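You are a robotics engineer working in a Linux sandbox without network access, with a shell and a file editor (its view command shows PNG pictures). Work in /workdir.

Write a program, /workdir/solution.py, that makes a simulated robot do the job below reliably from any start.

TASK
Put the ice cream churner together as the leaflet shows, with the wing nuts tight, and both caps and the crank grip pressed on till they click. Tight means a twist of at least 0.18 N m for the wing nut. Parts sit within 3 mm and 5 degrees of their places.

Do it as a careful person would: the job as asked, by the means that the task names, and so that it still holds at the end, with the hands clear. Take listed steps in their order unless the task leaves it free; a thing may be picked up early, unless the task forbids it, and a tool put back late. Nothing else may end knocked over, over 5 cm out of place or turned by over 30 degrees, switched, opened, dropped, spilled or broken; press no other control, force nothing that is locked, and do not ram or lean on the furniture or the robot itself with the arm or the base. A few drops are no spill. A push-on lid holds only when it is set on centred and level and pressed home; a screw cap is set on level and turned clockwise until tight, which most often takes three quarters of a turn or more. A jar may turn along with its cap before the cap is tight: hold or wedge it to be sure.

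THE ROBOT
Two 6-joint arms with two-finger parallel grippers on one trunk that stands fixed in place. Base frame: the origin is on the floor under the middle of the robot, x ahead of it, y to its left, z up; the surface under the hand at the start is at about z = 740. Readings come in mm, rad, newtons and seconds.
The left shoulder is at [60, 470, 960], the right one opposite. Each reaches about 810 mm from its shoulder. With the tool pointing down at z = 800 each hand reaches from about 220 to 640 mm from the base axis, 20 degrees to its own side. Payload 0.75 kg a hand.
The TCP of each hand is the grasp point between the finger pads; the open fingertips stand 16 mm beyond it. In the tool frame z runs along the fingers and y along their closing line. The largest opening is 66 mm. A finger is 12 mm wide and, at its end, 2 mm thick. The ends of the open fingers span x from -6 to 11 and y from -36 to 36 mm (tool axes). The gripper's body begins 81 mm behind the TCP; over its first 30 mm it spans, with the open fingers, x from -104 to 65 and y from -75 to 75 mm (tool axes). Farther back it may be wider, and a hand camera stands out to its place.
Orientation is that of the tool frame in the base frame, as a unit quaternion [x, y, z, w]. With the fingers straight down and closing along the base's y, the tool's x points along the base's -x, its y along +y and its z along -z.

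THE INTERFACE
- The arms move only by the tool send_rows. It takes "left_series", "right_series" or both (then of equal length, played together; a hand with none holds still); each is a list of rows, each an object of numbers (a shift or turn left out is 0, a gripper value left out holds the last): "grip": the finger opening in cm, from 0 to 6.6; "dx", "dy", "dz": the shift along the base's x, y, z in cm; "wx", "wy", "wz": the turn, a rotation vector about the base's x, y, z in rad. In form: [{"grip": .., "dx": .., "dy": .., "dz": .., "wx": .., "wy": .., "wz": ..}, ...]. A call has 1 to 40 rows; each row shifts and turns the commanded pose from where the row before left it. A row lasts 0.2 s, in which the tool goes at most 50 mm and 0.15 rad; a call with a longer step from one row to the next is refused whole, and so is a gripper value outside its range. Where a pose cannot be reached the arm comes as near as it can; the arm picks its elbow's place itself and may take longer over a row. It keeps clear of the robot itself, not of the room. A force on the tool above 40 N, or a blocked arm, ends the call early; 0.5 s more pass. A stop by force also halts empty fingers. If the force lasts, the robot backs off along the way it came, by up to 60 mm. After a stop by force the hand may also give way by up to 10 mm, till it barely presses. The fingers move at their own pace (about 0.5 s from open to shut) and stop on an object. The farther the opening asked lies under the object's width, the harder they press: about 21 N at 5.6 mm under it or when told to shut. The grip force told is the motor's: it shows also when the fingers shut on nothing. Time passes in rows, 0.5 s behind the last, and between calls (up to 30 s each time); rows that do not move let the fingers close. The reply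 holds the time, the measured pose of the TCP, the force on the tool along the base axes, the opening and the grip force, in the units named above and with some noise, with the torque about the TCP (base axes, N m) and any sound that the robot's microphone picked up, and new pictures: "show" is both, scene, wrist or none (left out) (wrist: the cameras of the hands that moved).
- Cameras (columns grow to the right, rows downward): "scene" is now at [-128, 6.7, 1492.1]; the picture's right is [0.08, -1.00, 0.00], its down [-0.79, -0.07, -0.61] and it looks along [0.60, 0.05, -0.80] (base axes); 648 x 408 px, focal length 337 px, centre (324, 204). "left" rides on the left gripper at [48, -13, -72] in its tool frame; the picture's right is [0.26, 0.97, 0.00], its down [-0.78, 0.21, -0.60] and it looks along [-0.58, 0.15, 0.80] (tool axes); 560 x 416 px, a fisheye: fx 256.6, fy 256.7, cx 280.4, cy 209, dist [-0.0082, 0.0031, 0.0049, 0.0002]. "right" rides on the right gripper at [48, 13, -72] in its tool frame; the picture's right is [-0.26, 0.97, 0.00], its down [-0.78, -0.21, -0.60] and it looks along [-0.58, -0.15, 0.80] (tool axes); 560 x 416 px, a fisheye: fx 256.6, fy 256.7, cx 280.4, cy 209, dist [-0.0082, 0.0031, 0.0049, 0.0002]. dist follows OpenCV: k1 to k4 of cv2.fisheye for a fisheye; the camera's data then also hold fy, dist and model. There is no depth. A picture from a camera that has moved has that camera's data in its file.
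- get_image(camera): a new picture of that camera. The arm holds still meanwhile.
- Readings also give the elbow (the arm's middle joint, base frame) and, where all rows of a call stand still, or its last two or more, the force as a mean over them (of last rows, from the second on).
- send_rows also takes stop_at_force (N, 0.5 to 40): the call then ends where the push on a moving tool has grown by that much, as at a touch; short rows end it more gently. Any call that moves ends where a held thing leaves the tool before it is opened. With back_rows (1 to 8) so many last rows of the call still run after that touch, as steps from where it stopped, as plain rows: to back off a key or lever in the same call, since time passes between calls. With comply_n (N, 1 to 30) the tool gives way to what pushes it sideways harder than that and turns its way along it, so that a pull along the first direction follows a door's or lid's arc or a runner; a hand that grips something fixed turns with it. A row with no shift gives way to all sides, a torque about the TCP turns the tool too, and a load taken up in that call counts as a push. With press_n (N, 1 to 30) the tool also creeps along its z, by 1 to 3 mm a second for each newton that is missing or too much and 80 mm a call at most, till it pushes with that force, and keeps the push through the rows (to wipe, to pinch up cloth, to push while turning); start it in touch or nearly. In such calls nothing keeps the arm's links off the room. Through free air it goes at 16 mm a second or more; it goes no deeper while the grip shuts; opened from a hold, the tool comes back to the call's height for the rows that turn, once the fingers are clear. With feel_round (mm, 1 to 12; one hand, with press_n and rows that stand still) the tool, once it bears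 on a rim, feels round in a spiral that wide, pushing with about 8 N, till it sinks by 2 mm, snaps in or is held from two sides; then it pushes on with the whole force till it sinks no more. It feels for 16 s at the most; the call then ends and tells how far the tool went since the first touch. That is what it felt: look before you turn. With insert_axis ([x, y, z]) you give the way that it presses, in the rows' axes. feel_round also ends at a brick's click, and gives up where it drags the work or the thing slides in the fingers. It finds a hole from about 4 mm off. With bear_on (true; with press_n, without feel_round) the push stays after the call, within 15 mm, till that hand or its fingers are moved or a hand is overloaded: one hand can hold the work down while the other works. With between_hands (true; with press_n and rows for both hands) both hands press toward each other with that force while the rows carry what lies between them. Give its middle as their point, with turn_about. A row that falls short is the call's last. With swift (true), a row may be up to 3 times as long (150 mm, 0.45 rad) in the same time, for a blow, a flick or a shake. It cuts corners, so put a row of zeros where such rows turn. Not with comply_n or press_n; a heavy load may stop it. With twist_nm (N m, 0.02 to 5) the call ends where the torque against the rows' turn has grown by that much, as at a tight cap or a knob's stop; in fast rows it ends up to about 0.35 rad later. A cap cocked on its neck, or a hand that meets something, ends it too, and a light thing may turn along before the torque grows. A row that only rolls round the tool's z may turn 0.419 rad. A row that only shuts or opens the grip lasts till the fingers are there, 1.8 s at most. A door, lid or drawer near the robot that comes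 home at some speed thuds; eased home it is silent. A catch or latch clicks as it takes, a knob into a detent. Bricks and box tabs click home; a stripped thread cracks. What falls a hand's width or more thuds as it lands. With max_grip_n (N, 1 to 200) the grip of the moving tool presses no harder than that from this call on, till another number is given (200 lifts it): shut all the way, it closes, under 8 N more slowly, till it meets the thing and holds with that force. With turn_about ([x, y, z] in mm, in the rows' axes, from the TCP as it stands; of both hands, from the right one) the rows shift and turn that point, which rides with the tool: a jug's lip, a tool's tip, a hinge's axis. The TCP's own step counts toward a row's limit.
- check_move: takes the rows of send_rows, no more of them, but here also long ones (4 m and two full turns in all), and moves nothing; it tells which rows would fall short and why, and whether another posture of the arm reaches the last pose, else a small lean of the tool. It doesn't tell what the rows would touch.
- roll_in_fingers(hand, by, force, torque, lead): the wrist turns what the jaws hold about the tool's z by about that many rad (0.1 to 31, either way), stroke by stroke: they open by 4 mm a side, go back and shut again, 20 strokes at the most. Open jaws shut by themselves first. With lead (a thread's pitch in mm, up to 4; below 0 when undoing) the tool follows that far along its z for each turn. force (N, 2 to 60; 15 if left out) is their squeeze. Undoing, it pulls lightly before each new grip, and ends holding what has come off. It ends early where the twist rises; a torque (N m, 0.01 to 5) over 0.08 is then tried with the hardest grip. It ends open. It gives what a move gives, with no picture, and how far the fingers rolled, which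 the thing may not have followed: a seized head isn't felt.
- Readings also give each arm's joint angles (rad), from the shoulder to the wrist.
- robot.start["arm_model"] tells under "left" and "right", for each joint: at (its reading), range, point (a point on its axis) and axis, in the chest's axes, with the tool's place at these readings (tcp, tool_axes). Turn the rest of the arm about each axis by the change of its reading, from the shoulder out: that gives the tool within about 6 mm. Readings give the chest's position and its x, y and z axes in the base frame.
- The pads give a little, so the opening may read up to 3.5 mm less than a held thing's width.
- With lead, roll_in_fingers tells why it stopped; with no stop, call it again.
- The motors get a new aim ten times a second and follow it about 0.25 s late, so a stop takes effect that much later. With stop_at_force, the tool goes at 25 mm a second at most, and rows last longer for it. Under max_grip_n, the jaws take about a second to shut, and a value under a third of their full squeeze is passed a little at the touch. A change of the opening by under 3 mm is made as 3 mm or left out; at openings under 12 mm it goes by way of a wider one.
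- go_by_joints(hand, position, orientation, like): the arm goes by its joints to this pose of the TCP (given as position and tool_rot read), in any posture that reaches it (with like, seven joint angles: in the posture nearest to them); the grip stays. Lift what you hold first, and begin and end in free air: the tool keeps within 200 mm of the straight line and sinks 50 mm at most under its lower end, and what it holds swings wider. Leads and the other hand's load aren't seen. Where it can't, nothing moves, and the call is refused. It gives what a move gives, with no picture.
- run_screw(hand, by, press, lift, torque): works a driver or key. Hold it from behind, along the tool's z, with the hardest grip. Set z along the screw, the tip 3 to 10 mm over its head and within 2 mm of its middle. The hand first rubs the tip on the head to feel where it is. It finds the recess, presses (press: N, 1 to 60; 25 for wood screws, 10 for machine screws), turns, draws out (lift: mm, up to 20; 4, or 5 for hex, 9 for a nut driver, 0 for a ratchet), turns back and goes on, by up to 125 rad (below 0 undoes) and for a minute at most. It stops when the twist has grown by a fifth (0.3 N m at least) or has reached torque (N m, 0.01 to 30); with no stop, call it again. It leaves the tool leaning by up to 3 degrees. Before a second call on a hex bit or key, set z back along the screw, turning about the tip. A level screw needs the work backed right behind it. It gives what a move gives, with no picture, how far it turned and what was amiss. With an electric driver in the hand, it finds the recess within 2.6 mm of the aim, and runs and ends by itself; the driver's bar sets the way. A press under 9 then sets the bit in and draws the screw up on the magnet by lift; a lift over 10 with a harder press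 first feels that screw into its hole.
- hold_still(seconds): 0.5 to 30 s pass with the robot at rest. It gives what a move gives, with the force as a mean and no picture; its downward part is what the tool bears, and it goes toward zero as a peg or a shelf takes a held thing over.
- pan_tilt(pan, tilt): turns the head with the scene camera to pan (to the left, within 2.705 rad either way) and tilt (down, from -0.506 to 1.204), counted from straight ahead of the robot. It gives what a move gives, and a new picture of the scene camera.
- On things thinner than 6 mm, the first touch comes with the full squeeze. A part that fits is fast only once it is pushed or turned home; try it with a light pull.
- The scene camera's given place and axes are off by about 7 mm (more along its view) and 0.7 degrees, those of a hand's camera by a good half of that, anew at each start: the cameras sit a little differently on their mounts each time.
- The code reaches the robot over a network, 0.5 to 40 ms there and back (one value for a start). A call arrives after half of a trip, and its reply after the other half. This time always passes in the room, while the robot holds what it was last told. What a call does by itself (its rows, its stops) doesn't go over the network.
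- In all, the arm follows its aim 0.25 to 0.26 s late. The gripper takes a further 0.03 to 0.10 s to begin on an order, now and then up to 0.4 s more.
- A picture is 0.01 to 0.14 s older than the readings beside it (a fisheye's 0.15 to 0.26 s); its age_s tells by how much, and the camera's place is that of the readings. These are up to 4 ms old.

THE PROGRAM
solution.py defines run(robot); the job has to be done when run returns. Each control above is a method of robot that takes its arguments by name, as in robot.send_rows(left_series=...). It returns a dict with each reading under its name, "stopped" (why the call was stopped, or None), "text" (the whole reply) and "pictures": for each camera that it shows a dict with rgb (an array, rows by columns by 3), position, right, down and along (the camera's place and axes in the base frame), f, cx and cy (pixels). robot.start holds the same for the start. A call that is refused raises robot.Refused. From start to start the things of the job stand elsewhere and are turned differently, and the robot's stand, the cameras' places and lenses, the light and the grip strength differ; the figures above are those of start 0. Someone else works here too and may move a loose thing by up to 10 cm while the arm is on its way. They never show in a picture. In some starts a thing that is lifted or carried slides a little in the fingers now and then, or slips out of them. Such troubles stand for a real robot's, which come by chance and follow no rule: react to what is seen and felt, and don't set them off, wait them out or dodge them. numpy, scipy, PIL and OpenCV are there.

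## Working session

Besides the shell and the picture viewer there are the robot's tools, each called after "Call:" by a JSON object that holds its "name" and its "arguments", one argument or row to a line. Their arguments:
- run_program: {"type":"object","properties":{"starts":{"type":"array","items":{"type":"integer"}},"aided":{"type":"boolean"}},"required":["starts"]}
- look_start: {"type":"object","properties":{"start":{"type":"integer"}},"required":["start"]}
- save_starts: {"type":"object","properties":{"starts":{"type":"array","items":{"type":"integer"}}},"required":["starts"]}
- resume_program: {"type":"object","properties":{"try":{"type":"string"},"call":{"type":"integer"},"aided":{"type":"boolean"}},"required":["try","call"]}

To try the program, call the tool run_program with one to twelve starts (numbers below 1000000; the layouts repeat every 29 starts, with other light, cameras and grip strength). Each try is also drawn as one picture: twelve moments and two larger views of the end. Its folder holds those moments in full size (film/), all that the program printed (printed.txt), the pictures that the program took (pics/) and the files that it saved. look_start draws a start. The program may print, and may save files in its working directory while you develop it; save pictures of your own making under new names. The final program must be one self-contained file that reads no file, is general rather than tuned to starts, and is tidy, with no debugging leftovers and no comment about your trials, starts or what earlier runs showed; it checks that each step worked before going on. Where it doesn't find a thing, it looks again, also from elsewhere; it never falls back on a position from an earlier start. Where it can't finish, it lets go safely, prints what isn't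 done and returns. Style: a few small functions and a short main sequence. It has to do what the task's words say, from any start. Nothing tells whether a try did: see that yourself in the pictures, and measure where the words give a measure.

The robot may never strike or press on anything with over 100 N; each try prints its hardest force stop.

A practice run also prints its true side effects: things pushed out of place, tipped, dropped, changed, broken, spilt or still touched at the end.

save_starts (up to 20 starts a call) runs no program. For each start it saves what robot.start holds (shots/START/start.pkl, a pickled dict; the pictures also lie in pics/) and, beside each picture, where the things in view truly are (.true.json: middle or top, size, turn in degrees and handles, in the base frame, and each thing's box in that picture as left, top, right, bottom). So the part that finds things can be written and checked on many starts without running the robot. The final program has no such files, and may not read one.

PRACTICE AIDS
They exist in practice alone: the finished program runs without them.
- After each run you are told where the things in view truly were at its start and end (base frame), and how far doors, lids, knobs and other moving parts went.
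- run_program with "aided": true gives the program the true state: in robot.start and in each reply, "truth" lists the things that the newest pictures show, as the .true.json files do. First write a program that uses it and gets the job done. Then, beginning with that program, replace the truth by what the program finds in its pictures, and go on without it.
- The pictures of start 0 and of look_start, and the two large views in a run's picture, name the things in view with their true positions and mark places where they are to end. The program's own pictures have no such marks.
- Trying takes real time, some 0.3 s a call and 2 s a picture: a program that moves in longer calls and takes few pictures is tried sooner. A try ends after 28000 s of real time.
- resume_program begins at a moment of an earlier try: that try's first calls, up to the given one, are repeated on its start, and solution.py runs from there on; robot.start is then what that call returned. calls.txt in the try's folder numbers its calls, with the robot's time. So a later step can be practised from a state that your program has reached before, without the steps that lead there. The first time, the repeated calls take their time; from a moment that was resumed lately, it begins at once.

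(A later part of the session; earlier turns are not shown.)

```bash
cd /workdir; cat src/bench.py
```

```text
from plan import *
from tune import *


# ---------------------------------------------------------------- handling things

LIFT = np.array([0, -1, 0, 0, 1, 0])
SEEN = 0.38  # the least share of its edges that a picture has to show for a thing to count as there
DEG = np.repeat([1, 57.3], 3)  # DEV


def trace(*words):  # DEV
    print(*[np.round(w, 2) if isinstance(w, (float, np.ndarray, np.floating)) else w for w in words], flush=True)  # DEV


class Bench:
    """The two arms, the table and the things on it, as far as they are known."""

    def __init__(self, robot):
        self.robot, self.arms = robot, [Arm(robot, side) for side in SIDES]
        scene, views = tour(robot, self.arms, Arm.glide)
        self.table, self.things = understand(self.arms, scene, views)
        self.head = scene.pose

    def all(self, kind):
        return [thing for thing in self.things if thing.kind == kind]

    def others(self, thing):
        return [other for other in self.things if other is not thing]

    def relief(self, but=None):
        return Relief(self.table, self.others(but))

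    def take_stock(self):
        """Looks the whole table over again, and finds anew whatever is no longer where it was."""
        scene, views = tour(self.robot, self.arms, self.travel)
        scene.pose = self.head
        tub = find([scene] + views, self.table, "tub", [], [STANDING]) or self.all("tub")[0]
        self.track_churner(best_views(views, tub, 4), [tub.pose @ turn for turn in quarters(2)])
        kept = [t for t in self.things if t.seated or t.kind == "tub" or settle(views, t, self.things, 2, 0.05) > 0.42]
        trace("stock", [(t.kind, float(round(t.score, 2))) for t in self.things if not t.seated and t.kind != "tub"])
        self.things = find_all([scene] + views, self.table, KINDS, list(kept), fallen=True)
        for thing in self.things[len(kept):]:
            orient(best_views(views, thing, 6), thing, solids(self.things, thing))
            trace("  found", thing.kind, thing.score, thing.middle, lean_of(thing.pose))

    def bulk(self, arm):
        """Points all over the hand and what it holds, in the tool's frame."""
        load = apply(inv(arm.hold), arm.held.shape.points[::9]) if arm.held else np.zeros((0, 3))
        return np.r_[BODY, finger_points(arm.opening)[0], load]

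    def above(self, arm, tool, least=25):
        """The pose straight above a tool pose in which the hand is clear of everything near it."""
        return raised(tool, max(least, 14 - self.relief(arm.held).room(carried(tool, self.bulk(arm)), 20)))

    def travel(self, arm, goal):
        """Goes to a posture, as high as it takes to pass over everything, with the other arm out of the way."""
        for other in self.arms:
            if other is not arm and abs(other.q - other.home()).max() > 0.2 and abs(goal - arm.home()).max() > 0.2:
                self.travel(other, other.home())
        relief, bulk, goal = self.relief(arm.held), self.bulk(arm), np.clip(goal, LOWEST, HIGHEST)

        def room(lift):
            path = np.linspace(arm.q, goal, 30) + LIFT * lift
            return relief.room(carried(np.array([arm.pose(q) for q in path]), bulk), 20).min()

        lift = next((lift for lift in np.arange(0, 0.6, 0.04) if room(lift) > 8 + 60 * min(lift, 0.2)), 0.6)
        stops = [np.clip(q + LIFT * lift, LOWEST, HIGHEST) for q in (arm.q, goal)]
        arm.glide(*stops * bool(lift), goal)

    def hover(self, arm, tool, least=25):
        self.travel(arm, arm.angles(self.above(arm, tool, least)))

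    def rise(self, arm):
        arm.slide(self.above(arm, arm.tool))

    def look(self, arm, *holds):
        """Takes a picture, measures in it how the held thing sits in the fingers, and blanks that thing out."""
        view = arm.look()
        if arm.held:
            self.measure_hold(arm, view, [arm.hold, *holds])
            for solid in arm.held.shape.solids:
                view.cover(apply(arm.held.pose, solid.ends[:, 0]), 3)
        return view

    def measure_hold(self, arm, view, holds):
        thing, fits = arm.held, []
        near = [t for t in self.others(thing) if norm(t.middle - view.tool[:3, 3]) < 170]
        for doubt in (1, 3):
            for pose in (view.tool @ inv(hold) for hold in holds):
                spread = np.kron(np.eye(2), view.tool[:3, :3]) @ np.diag([2, 1, 2, 0.06, 0.1, 0.06]) * doubt
                spread = about(apply(view.tool, PINCH) - pose[:3, 3]) @ spread
                fits.append(Fit(view, thing.shape, pose, spread, solids(near)))
            best = max(fits, key=lambda fit: fit.score)
            if best.score > 0.55:
                break
        trace("  hold", self.robot.n, best.score, gap(view.tool @ inv(holds[0]), best.pose) * DEG, arm.opening)
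        if best.score < SEEN:
            raise Lost(f"the {thing.kind} is not seen in the fingers")
        thing.pose = best.pose
        orient([view], thing)
        arm.hold = inv(thing.pose) @ view.tool

    def refit(self, views, thing, shift=3.0, swing=0.08):
        """Corrects the pose of a thing by close views, and tells whether they show it."""
        spread = np.c_[thing.freedom(shift, swing), camera_spread(views[0], thing.pose, 0.6, 0.002)]
        held = [arm.held for arm in self.arms]
        fit = Fit(views, thing.shape, thing.pose, spread, solids([t for t in self.things if t not in held], thing))
        trace("  see", self.robot.n, thing.kind, fit.score, gap(thing.pose, fit.pose) * DEG)
        if fit.score > SEEN:
            thing.pose = fit.pose
        return fit.score > SEEN

    def track_churner(self, views, hints=()):
        """Corrects the pose of the tub and of all the parts seated in it, and tells whether the views show it."""
        tub = self.all("tub")[0]
        parts = [thing for thing in self.things if thing.seated or thing is tub]
        group = Shape(*[Placed(solid, inv(tub.pose) @ t.pose) for t in parts for solid in t.shape.solids], spacing=3)
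        fits = []
        for pose, doubt in [(tub.pose, 1), (tub.pose, 3)] + [(hint, 2) for hint in hints]:
            if not any(fit.score > 0.48 for fit in fits):
                spread = np.c_[tub.freedom(4, 0.06) * doubt, camera_spread(views[0], pose, 0.3, 0.001)]
                fits.append(Fit(views, group, pose, spread))
        best = max(fits, key=lambda fit: fit.score)
        trace("  churner", best.score, gap(tub.pose, best.pose) * DEG, len(fits))
        if best.score < 0.33:
            return False
        shift = upright(*best.pose[:2, 3], yaw_of(best.pose)) @ inv(tub.pose)
        for part in parts:
            part.pose = shift @ part.pose
        return True

    def seize(self, arm, thing, grasp):
        """Looks at a thing from close by and shuts the fingers on it."""
        grasps = grasps_for(thing.kind)
        arm.grip(OPEN)
        self.hover(arm, thing.pose @ grasps.poses[grasp], 35)
        view, expected = arm.look(), thing.pose
        if not self.refit([view], thing) and not self.refit([view], thing, 8, 0.25):
            raise Lost(f"the {thing.kind} is not where it was")
        orient([view], thing, solids(self.things, thing))
        if norm(gap(expected, thing.pose) * np.repeat([1, 40], 3)) > 8:
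            raise Trouble(f"the {thing.kind} lies otherwise than thought")
        tool, width = thing.pose @ grasps.poses[grasp], grasps.widths[grasp]
        if thing.kind == "nut" and lean_of(thing.pose) > 0.7:
            tool = raised(tool, TABLE - apply(tool, finger_points(width)[0])[:, 2].min())
        arm.grip(grasps.openings[grasp])
        arm.slide(raised(tool, 12))
        arm.alight(tool, 1.2)
        miss = gap(tool, arm.tool)  # DEV
        arm.grip(0, max_grip_n=6 if thing.kind == "nut" and width > 15 else 200)
        trace("  shut", arm.opening, grasps.widths[grasp], miss[:3], arm.reply[arm.side + "_grip_force"])
        if not max(width - 4.5, 0.5) < arm.opening < width + 4:
            arm.grip(grasps.openings[grasp])
            raise Trouble(f"the fingers missed the {thing.kind}")
        arm.held, arm.hold, thing.origin = thing, inv(thing.pose) @ arm.tool, thing.pose

    def pick(self, arm, thing, grasp):
        self.seize(arm, thing, grasp)
        self.rise(arm)
        self.look(arm, grasps_for(thing.kind).squared[grasp])

    def release(self, arm):
        if arm.held:
            arm.held.pose, arm.held = arm.tool @ inv(arm.hold), None
        arm.grip(arm.opening + 11)
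        self.rise(arm)
        arm.grip(OPEN)

    def lay(self, arm, pose):
        thing, tool = arm.held, pose @ arm.hold
        arm.slide(raised(tool, 12))
        arm.alight(raised(tool, 1.5), 2)
        arm.slide(raised(tool, -2))
        self.release(arm)
        if lean_of(pose) < 0.7 and thing.kind != "bridge":
            thing.pose = upright(*thing.pose[:2, 3], yaw_of(thing.pose))

    def set_down(self, arm, pose):
        """Stands the held thing on the table."""
        thing = arm.held
        self.hover(arm, pose @ arm.hold)
        self.look(arm)
        self.lay(arm, pose)
        if not self.refit([arm.look()], thing):
            raise Lost(f"the {thing.kind} did not stay as it was set down")

    def clear_hands(self):
        """Puts back what the hands still hold, and lifts them clear."""
        for arm in self.arms:
            if arm.opening < 0.5:
                arm.held = None
            if arm.held and arm.held.kind != "tub":
                with suppress(Trouble):
                    self.rise(arm)
                    self.hover(arm, arm.held.origin @ arm.hold)
                    self.lay(arm, arm.held.origin)
            if arm.held or arm.opening < OPEN - 2:
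                with suppress(Trouble):
                    self.release(arm)

    def drag(self, tub, site):
        """Slides the tub toward a site by its wall, as far as one hold reaches."""
        grasps, relief = grasps_for("tub"), self.relief(tub)
        stages = np.array([nudged(tub.pose, gap(tub.pose, site) * share) for share in np.linspace(0, 1, 11)])
        own = grasps.own_costs(self.table, tub.pose, grasps.poses)
        costs = np.maximum.accumulate(grasps.efforts(self.arms, stages, grasps.poses, own, relief))
        rolls = np.stack([arm.angles(stages[:, None] @ grasps.poses)[..., 5] for arm in self.arms], 1)
        costs[abs(rolls - rolls[0]) > 3] = np.inf
        costs = costs - 1.0 * np.arange(11)[:, None, None]
        last, arm, grasp = np.unravel_index(costs.argmin(), costs.shape)
        trace("drag", last, arm, costs.min() + last)
        arm = self.arms[arm]
        self.seize(arm, tub, grasp)
        start, step = tub.pose, gap(tub.pose, stages[last])
        count = int(max(norm(step[:3]) / 9, norm(step[3:]) / 0.06)) + 2
        arm.follow([arm.angles(nudged(start, step * share) @ arm.hold) for share in eased(count)])
        trace("  dragged", gap(stages[last] @ arm.hold, arm.tool))
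        self.release(arm)
        tub.pose = upright(*tub.pose[:2, 3], yaw_of(tub.pose))
        if not self.refit([arm.look()], tub, 6, 0.15):
            raise Lost("the tub did not follow the hand")
```

```bash
cd /workdir; cat src/arm.py src/parts.py src/hand.py src/kine.py
```

```text
from fit import *
from hand import *


# ---------------------------------------------------------------- one arm

STICKING = np.array([4.4, 11, 8, 3.5, 1.5, 6.5]) * 1e-3
STIFFNESS = np.array([70, 250, 230, 45, 70, 30]) * 1e3
OPEN = 66.0


class Trouble(Exception):
    """A step did not go as planned, and has to be begun anew."""


class Lost(Trouble):
    """Something may no longer be where it was thought to be."""


def read_joints(reply, side):
    """The joint angles, sharpened with the finer reading of the tool's place."""
    q = np.array(reply[side + "_joint angles"])[[0, 1, 3, 4, 5, 6]]
    q = q * np.where([1, 0, 0, 1, 0, 1], -SIDES[side], 1)
    tool = frame(reply[side + "_position"], Rotation.from_quat(reply[side + "_tool_rot"]).as_matrix())
    weights = np.repeat([20, 1700], 3)
    system = np.r_[jacobian(side, q) * weights[:, None], np.eye(6) * 1500]
    return q + np.linalg.lstsq(system, np.r_[gap(forward(side, q), tool) * weights, np.zeros(6)], rcond=None)[0]


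def eased(count):
    return (1 - np.cos(np.arange(1, count + 1) * np.pi / count)) / 2


class Arm:
    """Moves one arm by its true tool pose, making up for its joints' offsets, sag and friction."""

    def __init__(self, robot, side):
        self.robot, self.side = robot, side
        self.mount, self.trim, self.held, self.hold = camera_mount(side), np.zeros(6), None, None
        self.correct(np.zeros(12))
        self.note(robot.start)
        self.resync()

    def correct(self, errors):
        """Takes on the offsets of the six joints and the step by which the arm's base is off."""
        self.errors, self.offsets = errors, errors[:6]
        self.base = nudged(frame(shoulder(self.side)), errors[6:]) @ frame(-shoulder(self.side))

    def note(self, reply):
        self.reply, self.q, self.opening = reply, read_joints(reply, self.side), reply[self.side + "_opening"]
        self.stopped = reply.get("stopped") or ("out of reach" if "out of reach" in reply["text"] else None)
        if self.stopped:
            self.aim, self.synced = self.q, False

    def resync(self):
        """Makes the commanded pose a known one again."""
        self.aim, self.synced = self.q + self.sag(self.q), True
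        tool = forward(self.side, self.aim)
        self.note(self.robot.go_by_joints(hand=self.side, position=list(tool[:3, 3]),
                                          orientation=list(Rotation.from_matrix(tool[:3, :3]).as_quat())))

    def pose(self, q):
        return self.base @ forward(self.side, q + self.offsets)

    def angles(self, tools):
        return backward(self.side, inv(self.base) @ tools) - self.offsets

    @property
    def tool(self):
        return self.pose(self.q)

    def sag(self, q):
        reach = UPPER[2] * np.sin(q[1]) + UPPER[0] * np.cos(q[1])
        return self.trim - np.array([0, 10 + reach / 20, 10, 0, 3, 0]) * 1e-3

    def send(self, aims, grip=None, **options):
        poses = [forward(self.side, q) for q in [self.aim, *aims]]
        rows = []
        for start, end, turn in zip(poses, poses[1:], np.diff([self.aim, *aims], axis=0)):
            step = gap(start, end)
            count = int(max(norm(step[:3]) / 48, norm(step[3:]) / (0.145 if turn[:5].any() else 0.41))) + 1
            rows += [dict(zip(("dx", "dy", "dz", "wx", "wy", "wz"), step * np.repeat([0.1, 1], 3) / count))] * count
        if grip is not None:
            rows[0] = {**rows[0], "grip": np.clip(grip, 0, OPEN) / 10}
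        self.aim = aims[-1]
        for start in range(0, len(rows), 40):
            self.note(self.robot.send_rows(**{self.side + "_series": rows[start:start + 40]}, **options))
            if self.stopped and "torque grew" not in self.stopped:
                raise Lost(self.stopped)

    def follow(self, path, **options):
        """Goes through the postures, leading each joint by its friction, and ends with the joints slack."""
        aims, at, way = [], self.q, np.zeros(6)
        for q in path:
            moves = abs(q - at) > 3e-3
            way, at = np.where(moves, np.sign(q - at), way), np.where(moves, q, at)
            aims.append(q + self.sag(q) + way * STICKING)
        self.send(aims + [aims[-1], path[-1] + self.sag(path[-1])], **options)

    def alight(self, tool, within=0.8, tries=4):
        """Comes down exactly on a tool pose: every joint arrives moving, so that its friction is known."""
        goal = self.angles(tool)
        moves = jacobian(self.side, goal + self.offsets)[:3]
        rise = np.array([5, 0, -8, 0, 0, 6]) * 1e-3
        rise[[1, 3, 4]] = np.linalg.solve(moves[:, [1, 3, 4]], 8 * Z - moves @ rise)
        lead = np.sign(rise) * STICKING
        for _ in range(tries):
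            end = goal + self.sag(goal) - lead
            self.send([end + (rise + 2 * lead) * share for share in (1.3, 1.3, 0.9, 0.6, 0.35, 0.2, 0.1, 0)])
            miss = gap(self.tool, tool)
            self.trim += np.clip(goal - self.q, -0.015, 0.015) * 0.5
            if norm(miss[:3] * (1, 1, 0.4)) < within:
                return

    def glide(self, *goals):
        """Goes by the joints from posture to posture."""
        if not self.synced:
            self.resync()
        path = []
        for start, goal in zip((self.q, *goals), goals):
            poses = [forward(self.side, q) for q in np.linspace(start, goal, 9)]
            steps = np.array([gap(a, b) for a, b in zip(poses, poses[1:])]).reshape(8, 2, 3)
            count = int((np.linalg.norm(steps, axis=2) * 8 / (24, 0.075)).max()) + 2
            path += [start + (goal - start) * share for share in eased(count)]
        self.follow(path)

    def slide(self, tool, pace=12.0, **options):
        """Goes straight to a tool pose, by about pace mm a row."""
        start = self.tool
        step = gap(start, tool)
        count = int(max(norm(step[:3]) / pace, norm(step[3:]) / 0.06)) + 1
        self.follow([self.angles(nudged(start, step * share)) for share in eased(count)], **options)

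    def press(self, tool, force):
        """Pushes straight down at a tool pose, then eases off."""
        q = self.angles(tool)
        rest, push = q + self.sag(q), -jacobian(self.side, q + self.offsets)[2] * force / STIFFNESS
        self.send([rest + push * share for share in (0.15, 0.3, 0.45, 0.6, 0.75, 0.9, 1, 1, 1, 1, 0.7, 0.4, 0.15)])

    def roll(self, angle, pace=0.4, **options):
        """Turns the last joint alone."""
        count = int(abs(angle) / pace) + 1
        self.send([self.aim + np.eye(6)[5] * angle * (k + 1) / count for k in range(count)], **options)

    def grip(self, opening, **options):
        self.send([self.aim] * 2, grip=opening, **options)

    def shut(self, force=200):
        self.grip(0, max_grip_n=force)

    def look(self):
        self.send([self.aim], show="wrist")
        view = View(self.reply["pictures"][self.side], self.tool @ self.mount)
        mask_fingers(view, self.mount, self.opening)
        view.arm, view.q, view.tool = self, self.q, self.tool
        return view

    def over(self, heading, radius, height, tilt=0.0, roll=0.0, aside=0.0):
        """The posture that holds the tool so far out from the shoulder; headings count away from the middle."""
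        s = SIDES[self.side]
        at = (*(shoulder(self.side)[:2] + polar(radius, heading * s)), height)
        return self.angles(tool_pose(at, (heading + aside) * s, tilt, roll * s))

    def home(self):
        return self.over(0.3, 260, 1080)
from shapes import *


# ---------------------------------------------------------------- the parts (mm, each standing as it is fitted)

POST, POST_TOP, TUB_FLOOR = 90.0, 150.0, 11.7
AXLE, CRANK = np.array([0, -55.4]), np.array([29.0, 0])


def pin(radius, low, high, at=(0, 0), taper=4.0):
    return spun((0, low), (radius, low), (radius, high - taper), (0.45 * radius, high), (0, high), at=at)


def teeth(count, tip, root, phase=0.0):
    flank = [(root, 2.1), ((root + tip) / 2, 1.8), (tip, 0.8)]
    corners = [(r, -w) for r, w in flank] + flank[::-1]
    return [polar(r, phase + 2 * np.pi * k / count + w / r) for k in range(count) for r, w in corners]


def square(half):
    return [(half, half), (-half, half), (-half, -half), (half, -half)]


def quarters(count=4):
    return [turned(Z, 2 * np.pi * k / count) for k in range(count)]


ARC = np.radians(np.linspace(-39.5, 39.5, 13))
WING = [(6.9, 2.6), (13, 6), (17, 16.2), (14.9, 20), (9.8, 19), (5.8, 11.8)]
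SHAPES = {
    "tub": Shape(
        spun((0, 0), (78, 0), (78, 13), (78.6, 13), (78.6, 23), (78, 23), (78, 64.5), (78.6, 64.5), (78.6, 74.5),
             (78, 74.5), (78, 89.5), (69.7, 89.5), (69.7, TUB_FLOOR), (0, TUB_FLOOR)),
        spun((43, TUB_FLOOR), (45, TUB_FLOOR), (45, 18), (43, 18)),
        *[box(51, 69.7, -1.8, 1.8, TUB_FLOOR, 68.5, turn) for turn in quarters()],
        *[box(78, 100, -11, 11, 49, 85.5, turn) for turn in quarters(2)],
        *[rod(7, 85.5, POST_TOP, (x, 0)) for x in (POST, -POST)],
        *[pin(2.9, POST_TOP, 166, (x, 0), 2.5) for x in (POST, -POST)], spacing=2.5),
    "pack": Shape(Solid(np.r_[polar(67, ARC), polar(46, ARC[::-1])], (0, 96)), rod(5, 96, 99, (56.4, 0)), spacing=2),
    "can": Shape(spun((0, 0), (42, 0), (42, 115), (41, 115), (41, 1.5), (0, 1.5)), spacing=2),
    "dasher": Shape(
        rod(5, 0, 141), Solid(square(3), (141, 159)), pin(2.4, 159, 172, taper=2.3),
        *[box(29.5, 38, -1.5, 1.5, 0, 88.2, turn) for turn in quarters()],
        *[box(5, 29.5, -1.5, 1.5, low, high, turn) for turn in quarters()
          for low, high in ((0, 6.7), (39.7, 48), (81.3, 88.2))]),
    "lid": Shape(spun((5.4, 0), (40, 0), (40, 6), (44, 6), (44, 10), (12.7, 10), (12.7, 26), (5.4, 26))),
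    "bridge": Shape(
        Solid([(-103, 17), (-103, -17), (-15, -17), (-15, -69.5), (15, -69.5), (15, -17), (103, -17), (103, 17)],
              (0, 8)),
        rod(8, 8, 9, AXLE), pin(4, 9, 38, AXLE), mark(circle(5.4), 8),
        *[mark(circle(3.4, at=(x, 0)), 8) for x in (POST, -POST)], spacing=1.2),
    "large gear": Shape(Solid(teeth(32, 42, 36.9, np.pi / 32), (0, 8)), rod(10.5, 8, 20), mark(circle(4.2), 20),
                        pin(2.9, 8, 28, CRANK), spacing=1.2),
    "small gear": Shape(Solid(teeth(12, 17, 12), (0, 8)), rod(9.5, 8, 20), mark(square(3.2), 20), spacing=0.8),
    "nut": Shape(spun((3.2, 0), (7.4, 0), (6.1, 11.2), (3.2, 11.2)),
                 *[Solid(WING, (-1.6, 1.6), turn @ turned(X, np.pi / 2)) for turn in quarters(2)], spacing=0.7),
    "grip": Shape(spun((3, 0), (9.5, 0), (9.5, 43), (7.5, 45), (0, 45), (0, 20), (3, 20)), spacing=1),
    "black cap": Shape(rod(8.8, 0, 16, tip=2), spacing=0.8),
    "white cap": Shape(rod(7.5, 0, 16, tip=2), spacing=0.8),
    "rest": Shape(*[box(48.7, 61, -30, 30, 0, 12.5, turn) for turn in quarters(2)], box(-49, 49, -8.4, 8.4, 0, 3)),
}
from shapes import *
from kine import *


# ---------------------------------------------------------------- the hand (tool frame)

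PINCH = np.array([2.7, 0, 13.0])
WEDGE = [(7.6, 0, 16.7), (-2.1, 0, 16.5), (-27.4, 6.9, -53.2), (17.2, 5.6, -35), (7.6, 1.7, 16.7),
         (-2.1, 1.7, 16.5), (17.7, 24.7, -35), (-27.4, 24, -53.2)]
KNUCKLE = [(x, y, z) for y in (6, 26.5) for x, z in
           ((17.5, -36), (24, -45), (25.5, -52), (22, -58), (18, -81), (-22, -81), (-27.4, -56))]


def camera_mount(side):
    s = SIDES[side]
    axes = np.array([[0.2565 * s, 0.9666, 0], [-0.7757, 0.2057 * s, -0.5966], [-0.5766, 0.1531 * s, 0.8025]])
    return frame((48.3, -12.8 * s, -72.1), Rotation.from_matrix(axes.T).as_matrix())


def both_fingers(corners, opening):
    return [(np.array(corners) + Y * opening / 2) * (1, s, 1) for s in (1, -1)]


@cache
def fingers(opening, piece=tuple(WEDGE)):
    return Shape(*[Hull(corners) for corners in both_fingers(piece, opening)], spacing=1.2)


def mask_fingers(view, mount, opening):
    """Marks the pixels that show the fingers as not clear."""
    for piece in (WEDGE, KNUCKLE):
        points = fingers(round(opening), tuple(piece)).points
        for finger in (points[points[:, 1] >= 0], points[points[:, 1] <= 0]):
            view.cover(apply(view.pose @ inv(mount), finger))
from geom import *


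# ---------------------------------------------------------------- kinematics

SIDES = {"left": 1, "right": -1}
UPPER, FORE, HAND = np.array([59.55, 0, 300]), 300.0, 199.75
LOWEST = np.array([-2.6, -1.5, 0.40, -2.0, 0.15, -2.95])
HIGHEST = np.array([2.6, 1.24, 2.9, 2.0, 2.1, 2.95])


def shoulder(side):
    return np.array([60, 470 * SIDES[side], 960.0])


def links(side, q):
    """The frames of the six joints and of the tool."""
    steps = ((shoulder(side), Z, q[0]), (0 * X, Y, q[1]), (UPPER, Y, q[2] - np.pi / 2), (0 * X, X, q[3]),
             (FORE * X, Y, q[4]), (0 * X, X, q[5]), (HAND * X, Y, np.pi / 2))
    frames = [np.eye(4)]
    for at, axis, angle in steps:
        frames.append(frames[-1] @ frame(at, axis * angle))
    return frames[1:]


def forward(side, q):
    return links(side, q)[-1]


def jacobian(side, q):
    *joints, tool = links(side, q)
    axes = [joint[:3, i] for joint, i in zip(joints, (2, 1, 1, 0, 1, 0))]
    return np.array([np.r_[np.cross(a, tool[:3, 3] - j[:3, 3]), a] for a, j in zip(axes, joints)]).T


def backward(side, tools):
    """The joint angles for one tool pose or an array of them, with the elbow up and the wrist bent down."""
    x, y, z = np.moveaxis(tools[..., :3, 3] - HAND * tools[..., :3, 2] - shoulder(side), -1, 0)
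    upper, crank, span = norm(UPPER), np.arctan2(UPPER[0], UPPER[2]), np.sqrt(x * x + y * y + z * z)
    lift = np.arccos(np.clip((upper ** 2 + span ** 2 - FORE ** 2) / (2 * upper * span), -1, 1))
    fold = np.arccos(np.clip((upper ** 2 + FORE ** 2 - span ** 2) / (2 * upper * FORE), -1, 1))
    q = [np.arctan2(y, x), np.arctan2(np.hypot(x, y), z) - lift - crank, np.pi - fold + crank]
    c0, s0, c, s = np.cos(q[0]), np.sin(q[0]), np.sin(q[1] + q[2]), -np.cos(q[1] + q[2])
    forearm = np.moveaxis([[c0 * c, s0 * c, -s], [-s0, c0, 0 * s], [c0 * s, s0 * s, c]], (0, 1), (-2, -1))
    m = forearm @ tools[..., :3, :3]
    return np.stack(q + [np.arctan2(m[..., 1, 2], -m[..., 2, 2]), np.arccos(np.clip(m[..., 0, 2], -1, 1)),
                         np.arctan2(m[..., 0, 1], -m[..., 0, 0])], -1)


def leeway(q):
    """How far a posture is from the nearest joint limit (rad, below zero if beyond it)."""
    return np.minimum(q - LOWEST, HIGHEST - q).min(-1)


def tool_pose(at, heading, tilt=0.0, roll=0.0):
    """The tool pointing down, tilted toward the heading, then rolled about its own axis."""
    return frame(at, Z * heading) @ turned(Y, np.pi - tilt) @ turned(Z, roll)


def heading_to(side, point):
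    return np.arctan2(point[1] - shoulder(side)[1], point[0] - shoulder(side)[0])
```

```bash
cd /workdir; cat src/plan.py src/things.py
```

```text
from things import *
from arm import *


# ---------------------------------------------------------------- room to move

def skin(x0, x1, y0, y1, z0, z1):
    axes = [np.linspace(a, b, int((b - a) / 17) + 2) for a, b in ((x0, x1), (y0, y1), (z0, z1))]
    points = np.stack(np.meshgrid(*axes), -1).reshape(-1, 3)
    return points[((points == (x0, y0, z0)) | (points == (x1, y1, z1))).any(1)]


BODY = np.r_[skin(-28, 28, -76, 76, -125, -78), skin(-108, -45, -28, 28, -150, -85),
             skin(30, 66, -30, 30, -110, -70), skin(-40, 40, -40, 40, -280, -150)]
DECK = (180, 850)  # how far ahead and how high up the hands keep off the robot's own deck
FINGER = np.r_[Shape(Hull(WEDGE), spacing=5).points, WEDGE, KNUCKLE]


def finger_points(opening):
    finger = FINGER + Y * np.reshape(opening, (-1, 1, 1)) / 2
    return np.concatenate([finger, finger * (1, -1, 1)], 1)


def carried(poses, points):
    return np.float32(points) @ np.float32(poses[..., :3, :3]).swapaxes(-1, -2) + np.float32(poses[..., None, :3, 3])


def raised(poses, height):
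    return frame(Z * height) @ poses


class Relief:
    """How high things stand all over the table."""

    CELL = 1.5

    def __init__(self, table, things):
        leaflet = cv2.dilate(np.minimum(np.cumsum(table.leaflet, 0) * CELL * 1.8, 265), np.ones((3, 3)))
        fixed = np.where(GROUND[..., 0] < DECK[0], DECK[1], TABLE + leaflet)
        self.heights = cv2.resize(np.float32(fixed), None, fx=CELL / self.CELL, fy=CELL / self.CELL)
        for thing in things:
            points = apply(thing.pose, np.r_[thing.shape.points, thing.shape.filling])
            np.maximum.at(self.heights.ravel(), self.cells(points), np.float32(points[:, 2]))
        self.widened = {}

    def cells(self, points):
        rows, columns = (np.clip((points[..., i] - GROUND[0, 0, i]) / self.CELL + 0.5, 0, size - 1).astype(np.int32)
                         for i, size in enumerate(self.heights.shape))
        return rows * self.heights.shape[1] + columns

    def room(self, points, margin):
        """How far the lowest of the points is above everything within the margin around it."""
        if margin not in self.widened:
            disc = cv2.getStructuringElement(cv2.MORPH_ELLIPSE, (round(margin / self.CELL) * 2 + 1,) * 2)
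            self.widened[margin] = cv2.dilate(self.heights, disc)
        return (points[..., 2] - self.widened[margin].take(self.cells(points))).min(-1)

    def crowding(self, tools, openings, roomy=5):
        """The cost of having the hand at these poses: infinite where it would touch something."""
        body, fingers = carried(tools, BODY), carried(tools, finger_points(openings))
        fits = (self.room(body, 10) > 3) & (self.room(fingers, 1.5) > -0.5)
        return np.where(fits, 0.4 * (self.room(body, 20) < 10) + 0.6 * (self.room(fingers, roomy) < -0.5), np.inf)


def strain(arm, tools, rise):
    """The cost of the postures for these tool poses: infinite if the arm cannot also rise from there."""
    spare = np.minimum(leeway(arm.angles(tools)), leeway(arm.angles(raised(tools, rise))))
    tilt = np.arccos(np.clip(-tools[..., 2, 2], -1, 1))
    return np.where((spare > 0.04) & (tilt < 1.25), tilt ** 2 + 0.08 / np.maximum(spare, 0.04), np.inf)


# ---------------------------------------------------------------- grasps

AROUND = np.radians(np.arange(0, 360, 10))
RISES = {"tub": 90, "pack": 120, "can": 135, "dasher": 140, "lid": 90}


Pinch = namedtuple("Pinch", "frame width cost askew", defaults=(0.0, (0, 0, 0)))


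def pinches(kind):
    """Where a thing may be pinched (y is the closing line), and how far askew the fingers may come at it."""
    def across(point, bearing):
        return frame(point, Z * (bearing - np.pi / 2))

    def around(height, width):
        return [Pinch(across(Z * height, bearing), width) for bearing in AROUND[:18]]

    def wall(radius, height, width):
        return [Pinch(across((*polar(radius, bearing), height), bearing), width) for bearing in AROUND]

    def end_to_end(height, length):
        return [Pinch(frame((0, 2 * up, height), X * up * np.pi / 2), length, 3, (lean, 0, askew))
                for up in (1, -1) for lean in (0, -0.12, 0.12) for askew in (0, -0.25, 0.25)]

    slants = np.arange(-2, 3) * 0.3
    return {
        "tub": wall(74, 70, 9), "can": wall(41.5, 103, 2), "dasher": around(130, 10), "lid": around(19, 25.4),
        "pack": [Pinch(across((*polar(56.5, along), 88 - 8 * abs(lean)), along), 21, 4 * abs(along), (lean, 0, askew))
                 for along in (0, -0.25, 0.25) for lean in slants for askew in slants],
        "bridge": [Pinch(across(point, bearing), width, cost, (0, 0, askew)) for askew in (0, -0.25, 0.25)
                   for point, bearing, width, cost in (((0, -27, 7), 0, 30, 0), ((25, 0, 7), np.pi / 2, 34, 1),
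                                                       ((-25, 0, 7), np.pi / 2, 34, 1))],
        "large gear": around(15, 21), "small gear": around(15, 19), "grip": around(26, 19) + end_to_end(22.5, 45),
        "black cap": around(9.5, 17.6), "white cap": around(9.5, 15),
        "nut": [Pinch(across((0, y, 15), 0), 34, 1) for y in (1.2, -1.2)] + end_to_end(10, 20)
        + [Pinch(across((x, 0, 7.5), np.pi / 2), 14) for x in (2.2, -2.2)]}[kind]


class Grasps:
    """All the ways to hold a kind of thing: the tool's pose in its frame, before and after the fingers square it."""

    def __init__(self, kind):
        self.kind = kind
        tilts = np.radians(np.arange(-180, 180, 5 if kind in ("nut", "bridge") else 10))
        turns = [turned(Y, tilt) @ flip @ frame(-PINCH) for flip in quarters(2) for tilt in tilts]
        rows = [(p.frame @ frame(turn=p.askew) @ turn, p.frame @ turn, p.width, p.cost, norm(p.askew))
                for p in pinches(kind) for turn in turns]
        self.poses, self.squared, self.widths, costs, askew = map(np.array, zip(*rows))
        self.costs, self.openings = costs + 7 * askew, np.minimum(self.widths + 12 + 30 * askew, OPEN)
        coaxial = (self.squared[:, 2, 2] < -0.999) & (np.hypot(*self.squared[:, :2, 3].T) < 0.6) & (self.widths < 15)
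        self.final = np.where(coaxial | (kind != "nut"), 0, np.inf)

    def own_costs(self, table, pose, holds):
        """What each grasp costs with only the thing itself and the table top in the way."""
        pose = frame((400, 0, pose[2, 3]), pose[:3, :3])
        tools, costs = pose @ holds, np.full(len(holds), np.inf)
        down = (tools[:, 2, 2] < -0.3) & (abs((pose @ self.squared)[:, 2, 1]) < 0.4)
        costs[down] = Relief(table, [Thing(self.kind, pose)]).crowding(tools[down], self.openings[down], 3)
        return costs + self.costs

    def efforts(self, arms, poses, holds, own, relief=None):
        """The cost of each grasp by each arm, for the thing at each of the poses."""
        tools = poses[:, None] @ holds[np.isfinite(own)]
        costs = np.full((len(poses), len(arms), len(own)), np.inf)
        costs[..., np.isfinite(own)] = np.stack([strain(a, tools, RISES.get(self.kind, 70)) for a in arms], 1)
        costs += own
        for chunk in np.array_split(np.argwhere(np.isfinite(costs)), 1 + costs.size // 6000) if relief else ():
            pose, _, grasp = chunk.T
            costs[tuple(chunk.T)] += relief.crowding(poses[pose] @ holds[grasp], self.openings[grasp])
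        return costs


grasps_for = cache(Grasps)


# ---------------------------------------------------------------- routes

REGRASP = 4.0
Route = namedtuple("Route", "cost arm grasp places costs")


def free_spots(table, thing, others, stance, count=350):
    """Poses on the table, in the given stance, where there is room for the thing, with their costs."""
    free = table.open.copy()
    for other in others:
        outline = cv2.convexHull(np.float32(apply(other.pose, other.shape.points)[:, 1::-1] - GROUND[0, 0, ::-1]))
        cv2.fillConvexPoly(free, np.int32(outline / CELL), 0)
    space = cv2.distanceTransform(free, cv2.DIST_L2, 5) * CELL
    tries = np.random.default_rng(0).uniform((250, -1, 0), (660, 1, 2 * np.pi), (3000, 3))
    tries[:, 1] *= 200 + 380 * tries[:, 1] ** 4
    middle = frame(apply(stance, thing.shape.middle) * (-1, -1, 0)) @ stance
    spots = np.array([upright(*spot, 0) @ middle for spot in tries])
    room = on_plan(space, carried(spots, thing.shape.filling[:80])).min(1)
    spots, room = spots[room > 22][:count], room[room > 22][:count]
    return spots, np.maximum(55 - room, 0) / 20


def route(arms, table, thing, others, goals, reserved=()):
    """The best way to take a thing toward one of its goals, setting it down on the way if need be."""
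    grasps, relief = grasps_for(thing.kind), Relief(table, others)
    standing = grasps.own_costs(table, upright(0, 0), grasps.squared)
    picks = grasps.efforts(arms, thing.pose[None], grasps.poses, grasps.own_costs(table, thing.pose, grasps.poses),
                           relief)[0]
    puts = grasps.efforts(arms, goals, grasps.squared, standing + grasps.final, relief).min(0, initial=np.inf)
    totals, places, costs = picks + puts, [goals], [np.zeros(len(goals))]
    stances = [upright(0, 0)]
    if lean_of(thing.pose) > 0.7:
        stances += [thing.pose] + [upright(0, 0, z=TABLE + 2) @ turned(X, a) for a in (-0.25, 0.25)
                                   if thing.kind == "nut"]
    for stance in stances:
        spots, fees = free_spots(table, thing, [*others, *reserved], stance)
        fees += REGRASP + 3 * min(lean_of(stance), 1)
        if totals.min() > picks.min() + fees.min(initial=np.inf):
            own = grasps.own_costs(table, stance, grasps.squared)
            own[(picks.min(0) > picks.min() + 5) & (grasps.costs > 0)] = np.inf
            there, checked = grasps.efforts(arms, spots, grasps.squared, own), set()
            onward = (there + np.minimum(puts, 3 * REGRASP)).min((1, 2))
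            ways = fees + onward + (there + picks).min((1, 2))
            while (best := ways.argmin()) not in checked and ways[best] < totals.min():
                there[best] = grasps.efforts(arms, spots[[best]], grasps.squared, own, relief)[0]
                onward[best] = (there[best] + np.minimum(puts, 3 * REGRASP)).min()
                ways[best] = fees[best] + onward[best] + (there[best] + picks).min()
                checked.add(best)
                totals = np.minimum(totals, picks + there[best] + fees[best] + onward[best])
            fees += np.where([i in checked for i in range(len(spots))], onward, onward + 3)
        else:
            fees += 3 * REGRASP
        places.append(spots)
        costs.append(fees)
    arm, grasp = np.unravel_index(totals.argmin(), totals.shape)
    costs[0] += grasps.final[grasp]
    return Route(totals.min(), arms[arm], grasp, np.concatenate(places), np.concatenate(costs))


def best_place(arm, thing, hold, opening, relief, way):
    """The index of the place on a route that suits the way the thing is now held, or None."""
    tools = way.places @ hold
    costs = way.costs + strain(arm, tools, RISES.get(thing.kind, 70))
    costs[np.isfinite(costs)] += relief.crowding(tools[np.isfinite(costs)], opening)
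    return costs.argmin() if np.isfinite(costs.min()) else None


def distance_to(starts, ends, points):
    """How near each stretch on the table comes to the points."""
    along, offsets = (ends - starts)[:, None], points[:, :2] - starts[:, None]
    shares = np.clip((offsets * along).sum(2) / np.maximum((along * along).sum(2), 1), 0, 1)
    return np.linalg.norm(offsets - shares[..., None] * along, axis=2).min(1)


def work_site(table, tub, others):
    """Where the tub should stand for both arms to work on it, and the things that are in its way there."""
    here = np.r_[tub.pose[:2, 3], yaw_of(tub.pose)]
    sites = np.r_[[here], lattice((280, -150, here[2] - 1.5), (480, 200, here[2] + 1.6), 10).reshape(-1, 3)]
    sites = np.r_[[here], np.concatenate([sites[1:] + Z * turn for turn in np.arange(0, 3.1, 0.15)])]
    shoulders = np.array([shoulder(side)[:2] for side in SIDES])[:, None]
    studs = [np.linalg.norm(sites[:, :2] + polar(post, sites[:, 2]) - shoulders, axis=2).min(0) for post in (POST, -POST)]
    middle = np.linalg.norm(sites[:, :2] - shoulders, axis=2)
    costs = (np.maximum(np.max(studs, 0) - 500, 0) / 15) ** 2 + (np.maximum(middle - 520, 0) ** 2).sum(0) / 45 ** 2
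    costs += 100 * (on_plan(cv2.distanceTransform(table.open, cv2.DIST_L2, 5), sites[None])[0] * CELL < 85)
    costs[1:] += 3 + np.linalg.norm(sites[1:] - here, axis=1) / 150 + abs(sites[1:, 2] - here[2])
    starts = np.broadcast_to(here[:2], (len(sites), 2))
    blocks = np.array([distance_to(starts, sites[:, :2], apply(t.pose, t.shape.filling[:40])) < 112 for t in others])
    blocks[:, 0] = False
    best = (costs + [{"rest": 100, "bridge": 8}.get(t.kind, 2.5) for t in others] @ blocks).argmin()
    return upright(*sites[best]), [t for t, block in zip(others, blocks[:, best]) if block]
from fit import *
from parts import *


# ---------------------------------------------------------------- finding the parts

STANDING, LYING, UPENDED = np.eye(4), turned(X, np.pi / 2), turned(X, np.pi)
Kind = namedtuple("Kind", "count tint period starts stances")
KINDS = {  # the turn after which a kind looks the same, the turns to try, and how it may lie, as laid out first
    "tub": Kind(1, "wood", np.pi, 8, [STANDING]),
    "pack": Kind(4, "blue", 2 * np.pi, 6, [STANDING, turned(Y, np.pi / 2), turned(Y, -np.pi / 2)]),
    "large gear": Kind(1, "brass", 2 * np.pi, 1, [STANDING]), "lid": Kind(1, "white", 0, 1, [STANDING]),
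    "bridge": Kind(1, "red", 2 * np.pi, 4, [STANDING]), "can": Kind(1, "dark", 0, 1, [STANDING, LYING]),
    "dasher": Kind(1, "white", np.pi / 2, 3, [STANDING, LYING @ turned(Z, np.pi / 4)]),
    "small gear": Kind(1, "brass", np.pi / 2, 1, [STANDING]), "rest": Kind(1, "wood", np.pi, 4, [STANDING]),
    "grip": Kind(1, "wood", 0, 1, [LYING, STANDING]), "white cap": Kind(1, "white", 0, 1, [STANDING, LYING]),
    "black cap": Kind(1, "dark", 0, 1, [STANDING, LYING]),
    "nut": Kind(2, "steel", np.pi, 4, [turned(X, 1.69), STANDING])}
ALIKE = {"large gear": quarters(32), "small gear": quarters(12)[:3], "grip": [np.eye(4), frame(Z * 45, X * np.pi)]}
CELL = 4.0
GROUND = lattice((100, -800), (1000, 900), CELL)


class Thing:
    def __init__(self, kind, pose):
        self.kind, self.shape, self.pose, self.seated, self.votes = kind, SHAPES[kind], pose, False, 0

    @property
    def middle(self):
        return apply(self.pose, self.shape.middle)

    def freedom(self, shift, swing):
        """The spread of its pose as it lies on the table."""
        loose = {"bridge": 0.5, "nut": 0.3}.get(self.kind, 0)
        spins = KINDS[self.kind].period or lean_of(self.pose) > 0.5
        spread = np.diag([shift, shift, shift * loose, swing * loose, swing * loose, swing * bool(spins)])
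        return about(self.middle - self.pose[:3, 3]) @ spread[:, spread.any(0)]


def orient(views, thing, others=()):
    """Chooses among the poses in which a thing looks nearly alike, by the last of its solids, which tells them apart."""
    if thing.kind not in ALIKE:
        return
    sign, votes = Shape(thing.shape.solids[-1], spacing=0.5), np.zeros(len(ALIKE[thing.kind]))
    for i, turn in enumerate(ALIKE[thing.kind]):
        pose = thing.pose @ turn
        if thing.kind == "grip":
            pose = Fit(views, sign, pose, (1, 1, 0.5, 0, 0, 0), others, wide=False).pose
        for view in views:
            trace = Trace(view, sign, pose, [(thing.shape, pose), *others], 2000)
            if len(trace.index):
                votes[i] += (trace.misfits(1.2)[1] - 0.2) @ trace.lengths
    best = (thing.votes + votes).argmax()
    thing.pose, thing.votes = thing.pose @ ALIKE[thing.kind][best], np.roll(thing.votes + votes, -best)


def solids(things, but=None):
    return [(t.shape, t.pose) for t in things if t is not but]


def on_plan(plan, points):
    """What a plan of the ground holds at these points."""
    return sample(plan, (points[..., 1::-1] - GROUND[0, 0, ::-1]) / CELL)


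class Table:
    """A plan of the table: where it is bare, and where it is open, that is clear of the leaflet."""

    def __init__(self, views):
        seen = np.sort([sample(v.colour("table") * v.clear, v.pixels(level(GROUND, TABLE))) for v in views], 0)
        self.bare = seen[-1 - len(views) // 8:].mean(0)
        bare = cv2.morphologyEx(np.uint8(self.bare > 0.4), cv2.MORPH_OPEN, np.ones((5, 5)))
        outline = max(cv2.findContours(bare, cv2.RETR_EXTERNAL, cv2.CHAIN_APPROX_SIMPLE)[0], key=cv2.contourArea)
        self.top = cv2.fillConvexPoly(bare * 0, cv2.convexHull(outline), 1)
        hidden = (1 - bare) * (GROUND[..., 0] > 560) * np.maximum.accumulate(self.top)
        self.leaflet = cv2.morphologyEx(hidden, cv2.MORPH_OPEN, np.ones((10, 85)), borderValue=0)
        self.leaflet = np.maximum.accumulate(cv2.dilate(self.leaflet, np.ones((5, 25))) * hidden)
        self.open = cv2.erode(self.top * (1 - self.leaflet), np.ones((3, 3)))


def unexplained(view, table, things):
    """Which pixels show neither the room nor the robot nor one of these things."""
    free = view.clear * on_plan(table.open, view.on_level(lattice((0, 0), view.clear.shape, 1)[..., ::-1], TABLE))
    for thing in things:
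        for solid in thing.shape.solids:
            pixels = view.pixels(apply(thing.pose, solid.ends[:, 0]))
            if abs(pixels).max() < 1500:
                cv2.fillConvexPoly(free, cv2.convexHull(np.int32(pixels)), 0)
    return np.float32(cv2.erode(free, np.ones((3, 3))))


def guesses(views, table, kind, known, stance):
    """Poses on the table in which a thing of that kind would cover its colour, the best first."""
    shape, rng = SHAPES[kind], np.random.default_rng(0)
    body = shape.filling[:60] if kind != "can" else level(np.r_[circle(38, 12), circle(15, 4)], 114)
    height = TABLE - apply(stance, shape.points)[:, 2].min() + 12 * (kind == "bridge")
    lying = frame((*-apply(stance, body).mean(0)[:2], height)) @ stance
    body, outline = apply(lying, body), apply(lying, shape.points)
    ring = outline[(outline[:, :2] @ circle(1, 12).T).argmax(0)] + level(circle(7, 12), 0)
    masks = [unexplained(view, table, known) for view in views]
    layers = [np.dstack([view.colour(KINDS[kind].tint) * mask, mask]) for view, mask in zip(views, masks)]

    def paint(points):
        like, seen = sum(sample(layer, view.pixels(points)) for view, layer in zip(views, layers)).T
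        return (like / (seen + 0.3 * np.sqrt(len(views)))).T

    def merit(places):
        turns, shifts = Rotation.from_rotvec(places[:, 2:] * -Z).as_matrix(), level(places[:, None, :2], 0)
        return paint(body @ turns + shifts).mean(1) * (0.1 + on_plan(table.bare, ring @ turns + shifts).mean(1))

    size = np.linalg.norm(body[:, :2], axis=1).mean()
    heat = cv2.GaussianBlur(paint(level(GROUND, body[:, 2].mean())), (0, 0), size / CELL / 2) * table.open
    peaks = np.argwhere((heat == cv2.dilate(heat, np.ones((int(size / 3) + 5,) * 2))) & (heat > 0.04))
    found = []
    for cell in peaks[np.argsort(-heat[tuple(peaks.T)])][:8]:
        places = np.c_[GROUND[tuple(cell)] + rng.normal(0, 2 + size / 4, (300, 2)), rng.uniform(0, 7, 300)]
        places = np.repeat(places[np.argsort(-merit(places))[:10]], 20, 0) + rng.normal(0, (2, 2, 0.1), (200, 3))
        merits = merit(places)
        found.append((merits.max(), upright(*places[merits.argmax()], 0) @ lying))
    return sorted(found, key=lambda guess: -guess[0])


def best_views(views, thing, count):
    """The views that show most of the thing."""
    points = apply(thing.pose, thing.shape.filling[:30])
    shown = [sample(v.clear, v.pixels(points)).mean() ** 2 / norm(v.pose[:3, 3] - thing.middle) for v in views]
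    return [views[i] for i in np.argsort(shown)[::-1][:count]]


def settle(views, thing, others, shift, swing, all_round=False):
    """Fits a thing to the views, if asked from several turns about its middle, and tells how well it fits."""
    views, fits, kind = best_views(views, thing, 4), [], KINDS[thing.kind]
    period, starts = (2 * np.pi, 2 * kind.starts) if lean_of(thing.pose) > 0.7 else (kind.period, kind.starts)
    for angle in np.arange(starts if all_round else 1) * period / starts:
        start = Thing(thing.kind, frame(thing.middle, Z * angle) @ frame(-thing.middle) @ thing.pose)
        fits.append(Fit(views, thing.shape, start.pose, start.freedom(shift, swing), solids(others, thing)))
    best = max(fits, key=lambda fit: fit.score)
    thing.pose, thing.score = best.pose, best.score
    return best.score


def find(views, table, kind, known, stances):
    """One more thing of a kind, or None if the views show none."""
    found = []
    for stance in stances:
        options, tried = guesses(views, table, kind, known, stance), []
        for merit, pose in options:
            if merit > 0.4 * options[0][0] and not any(thing.score > 0.52 for _, thing in tried):
                thing = Thing(kind, pose)
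                tried.append((merit * settle(views, thing, known, 8, 0.25, all_round=True) ** 3, thing))
        found += tried
    thing = max(found, key=lambda pair: pair[0], default=(0, None))[1]
    return thing if thing and thing.score > 0.4 else None
```

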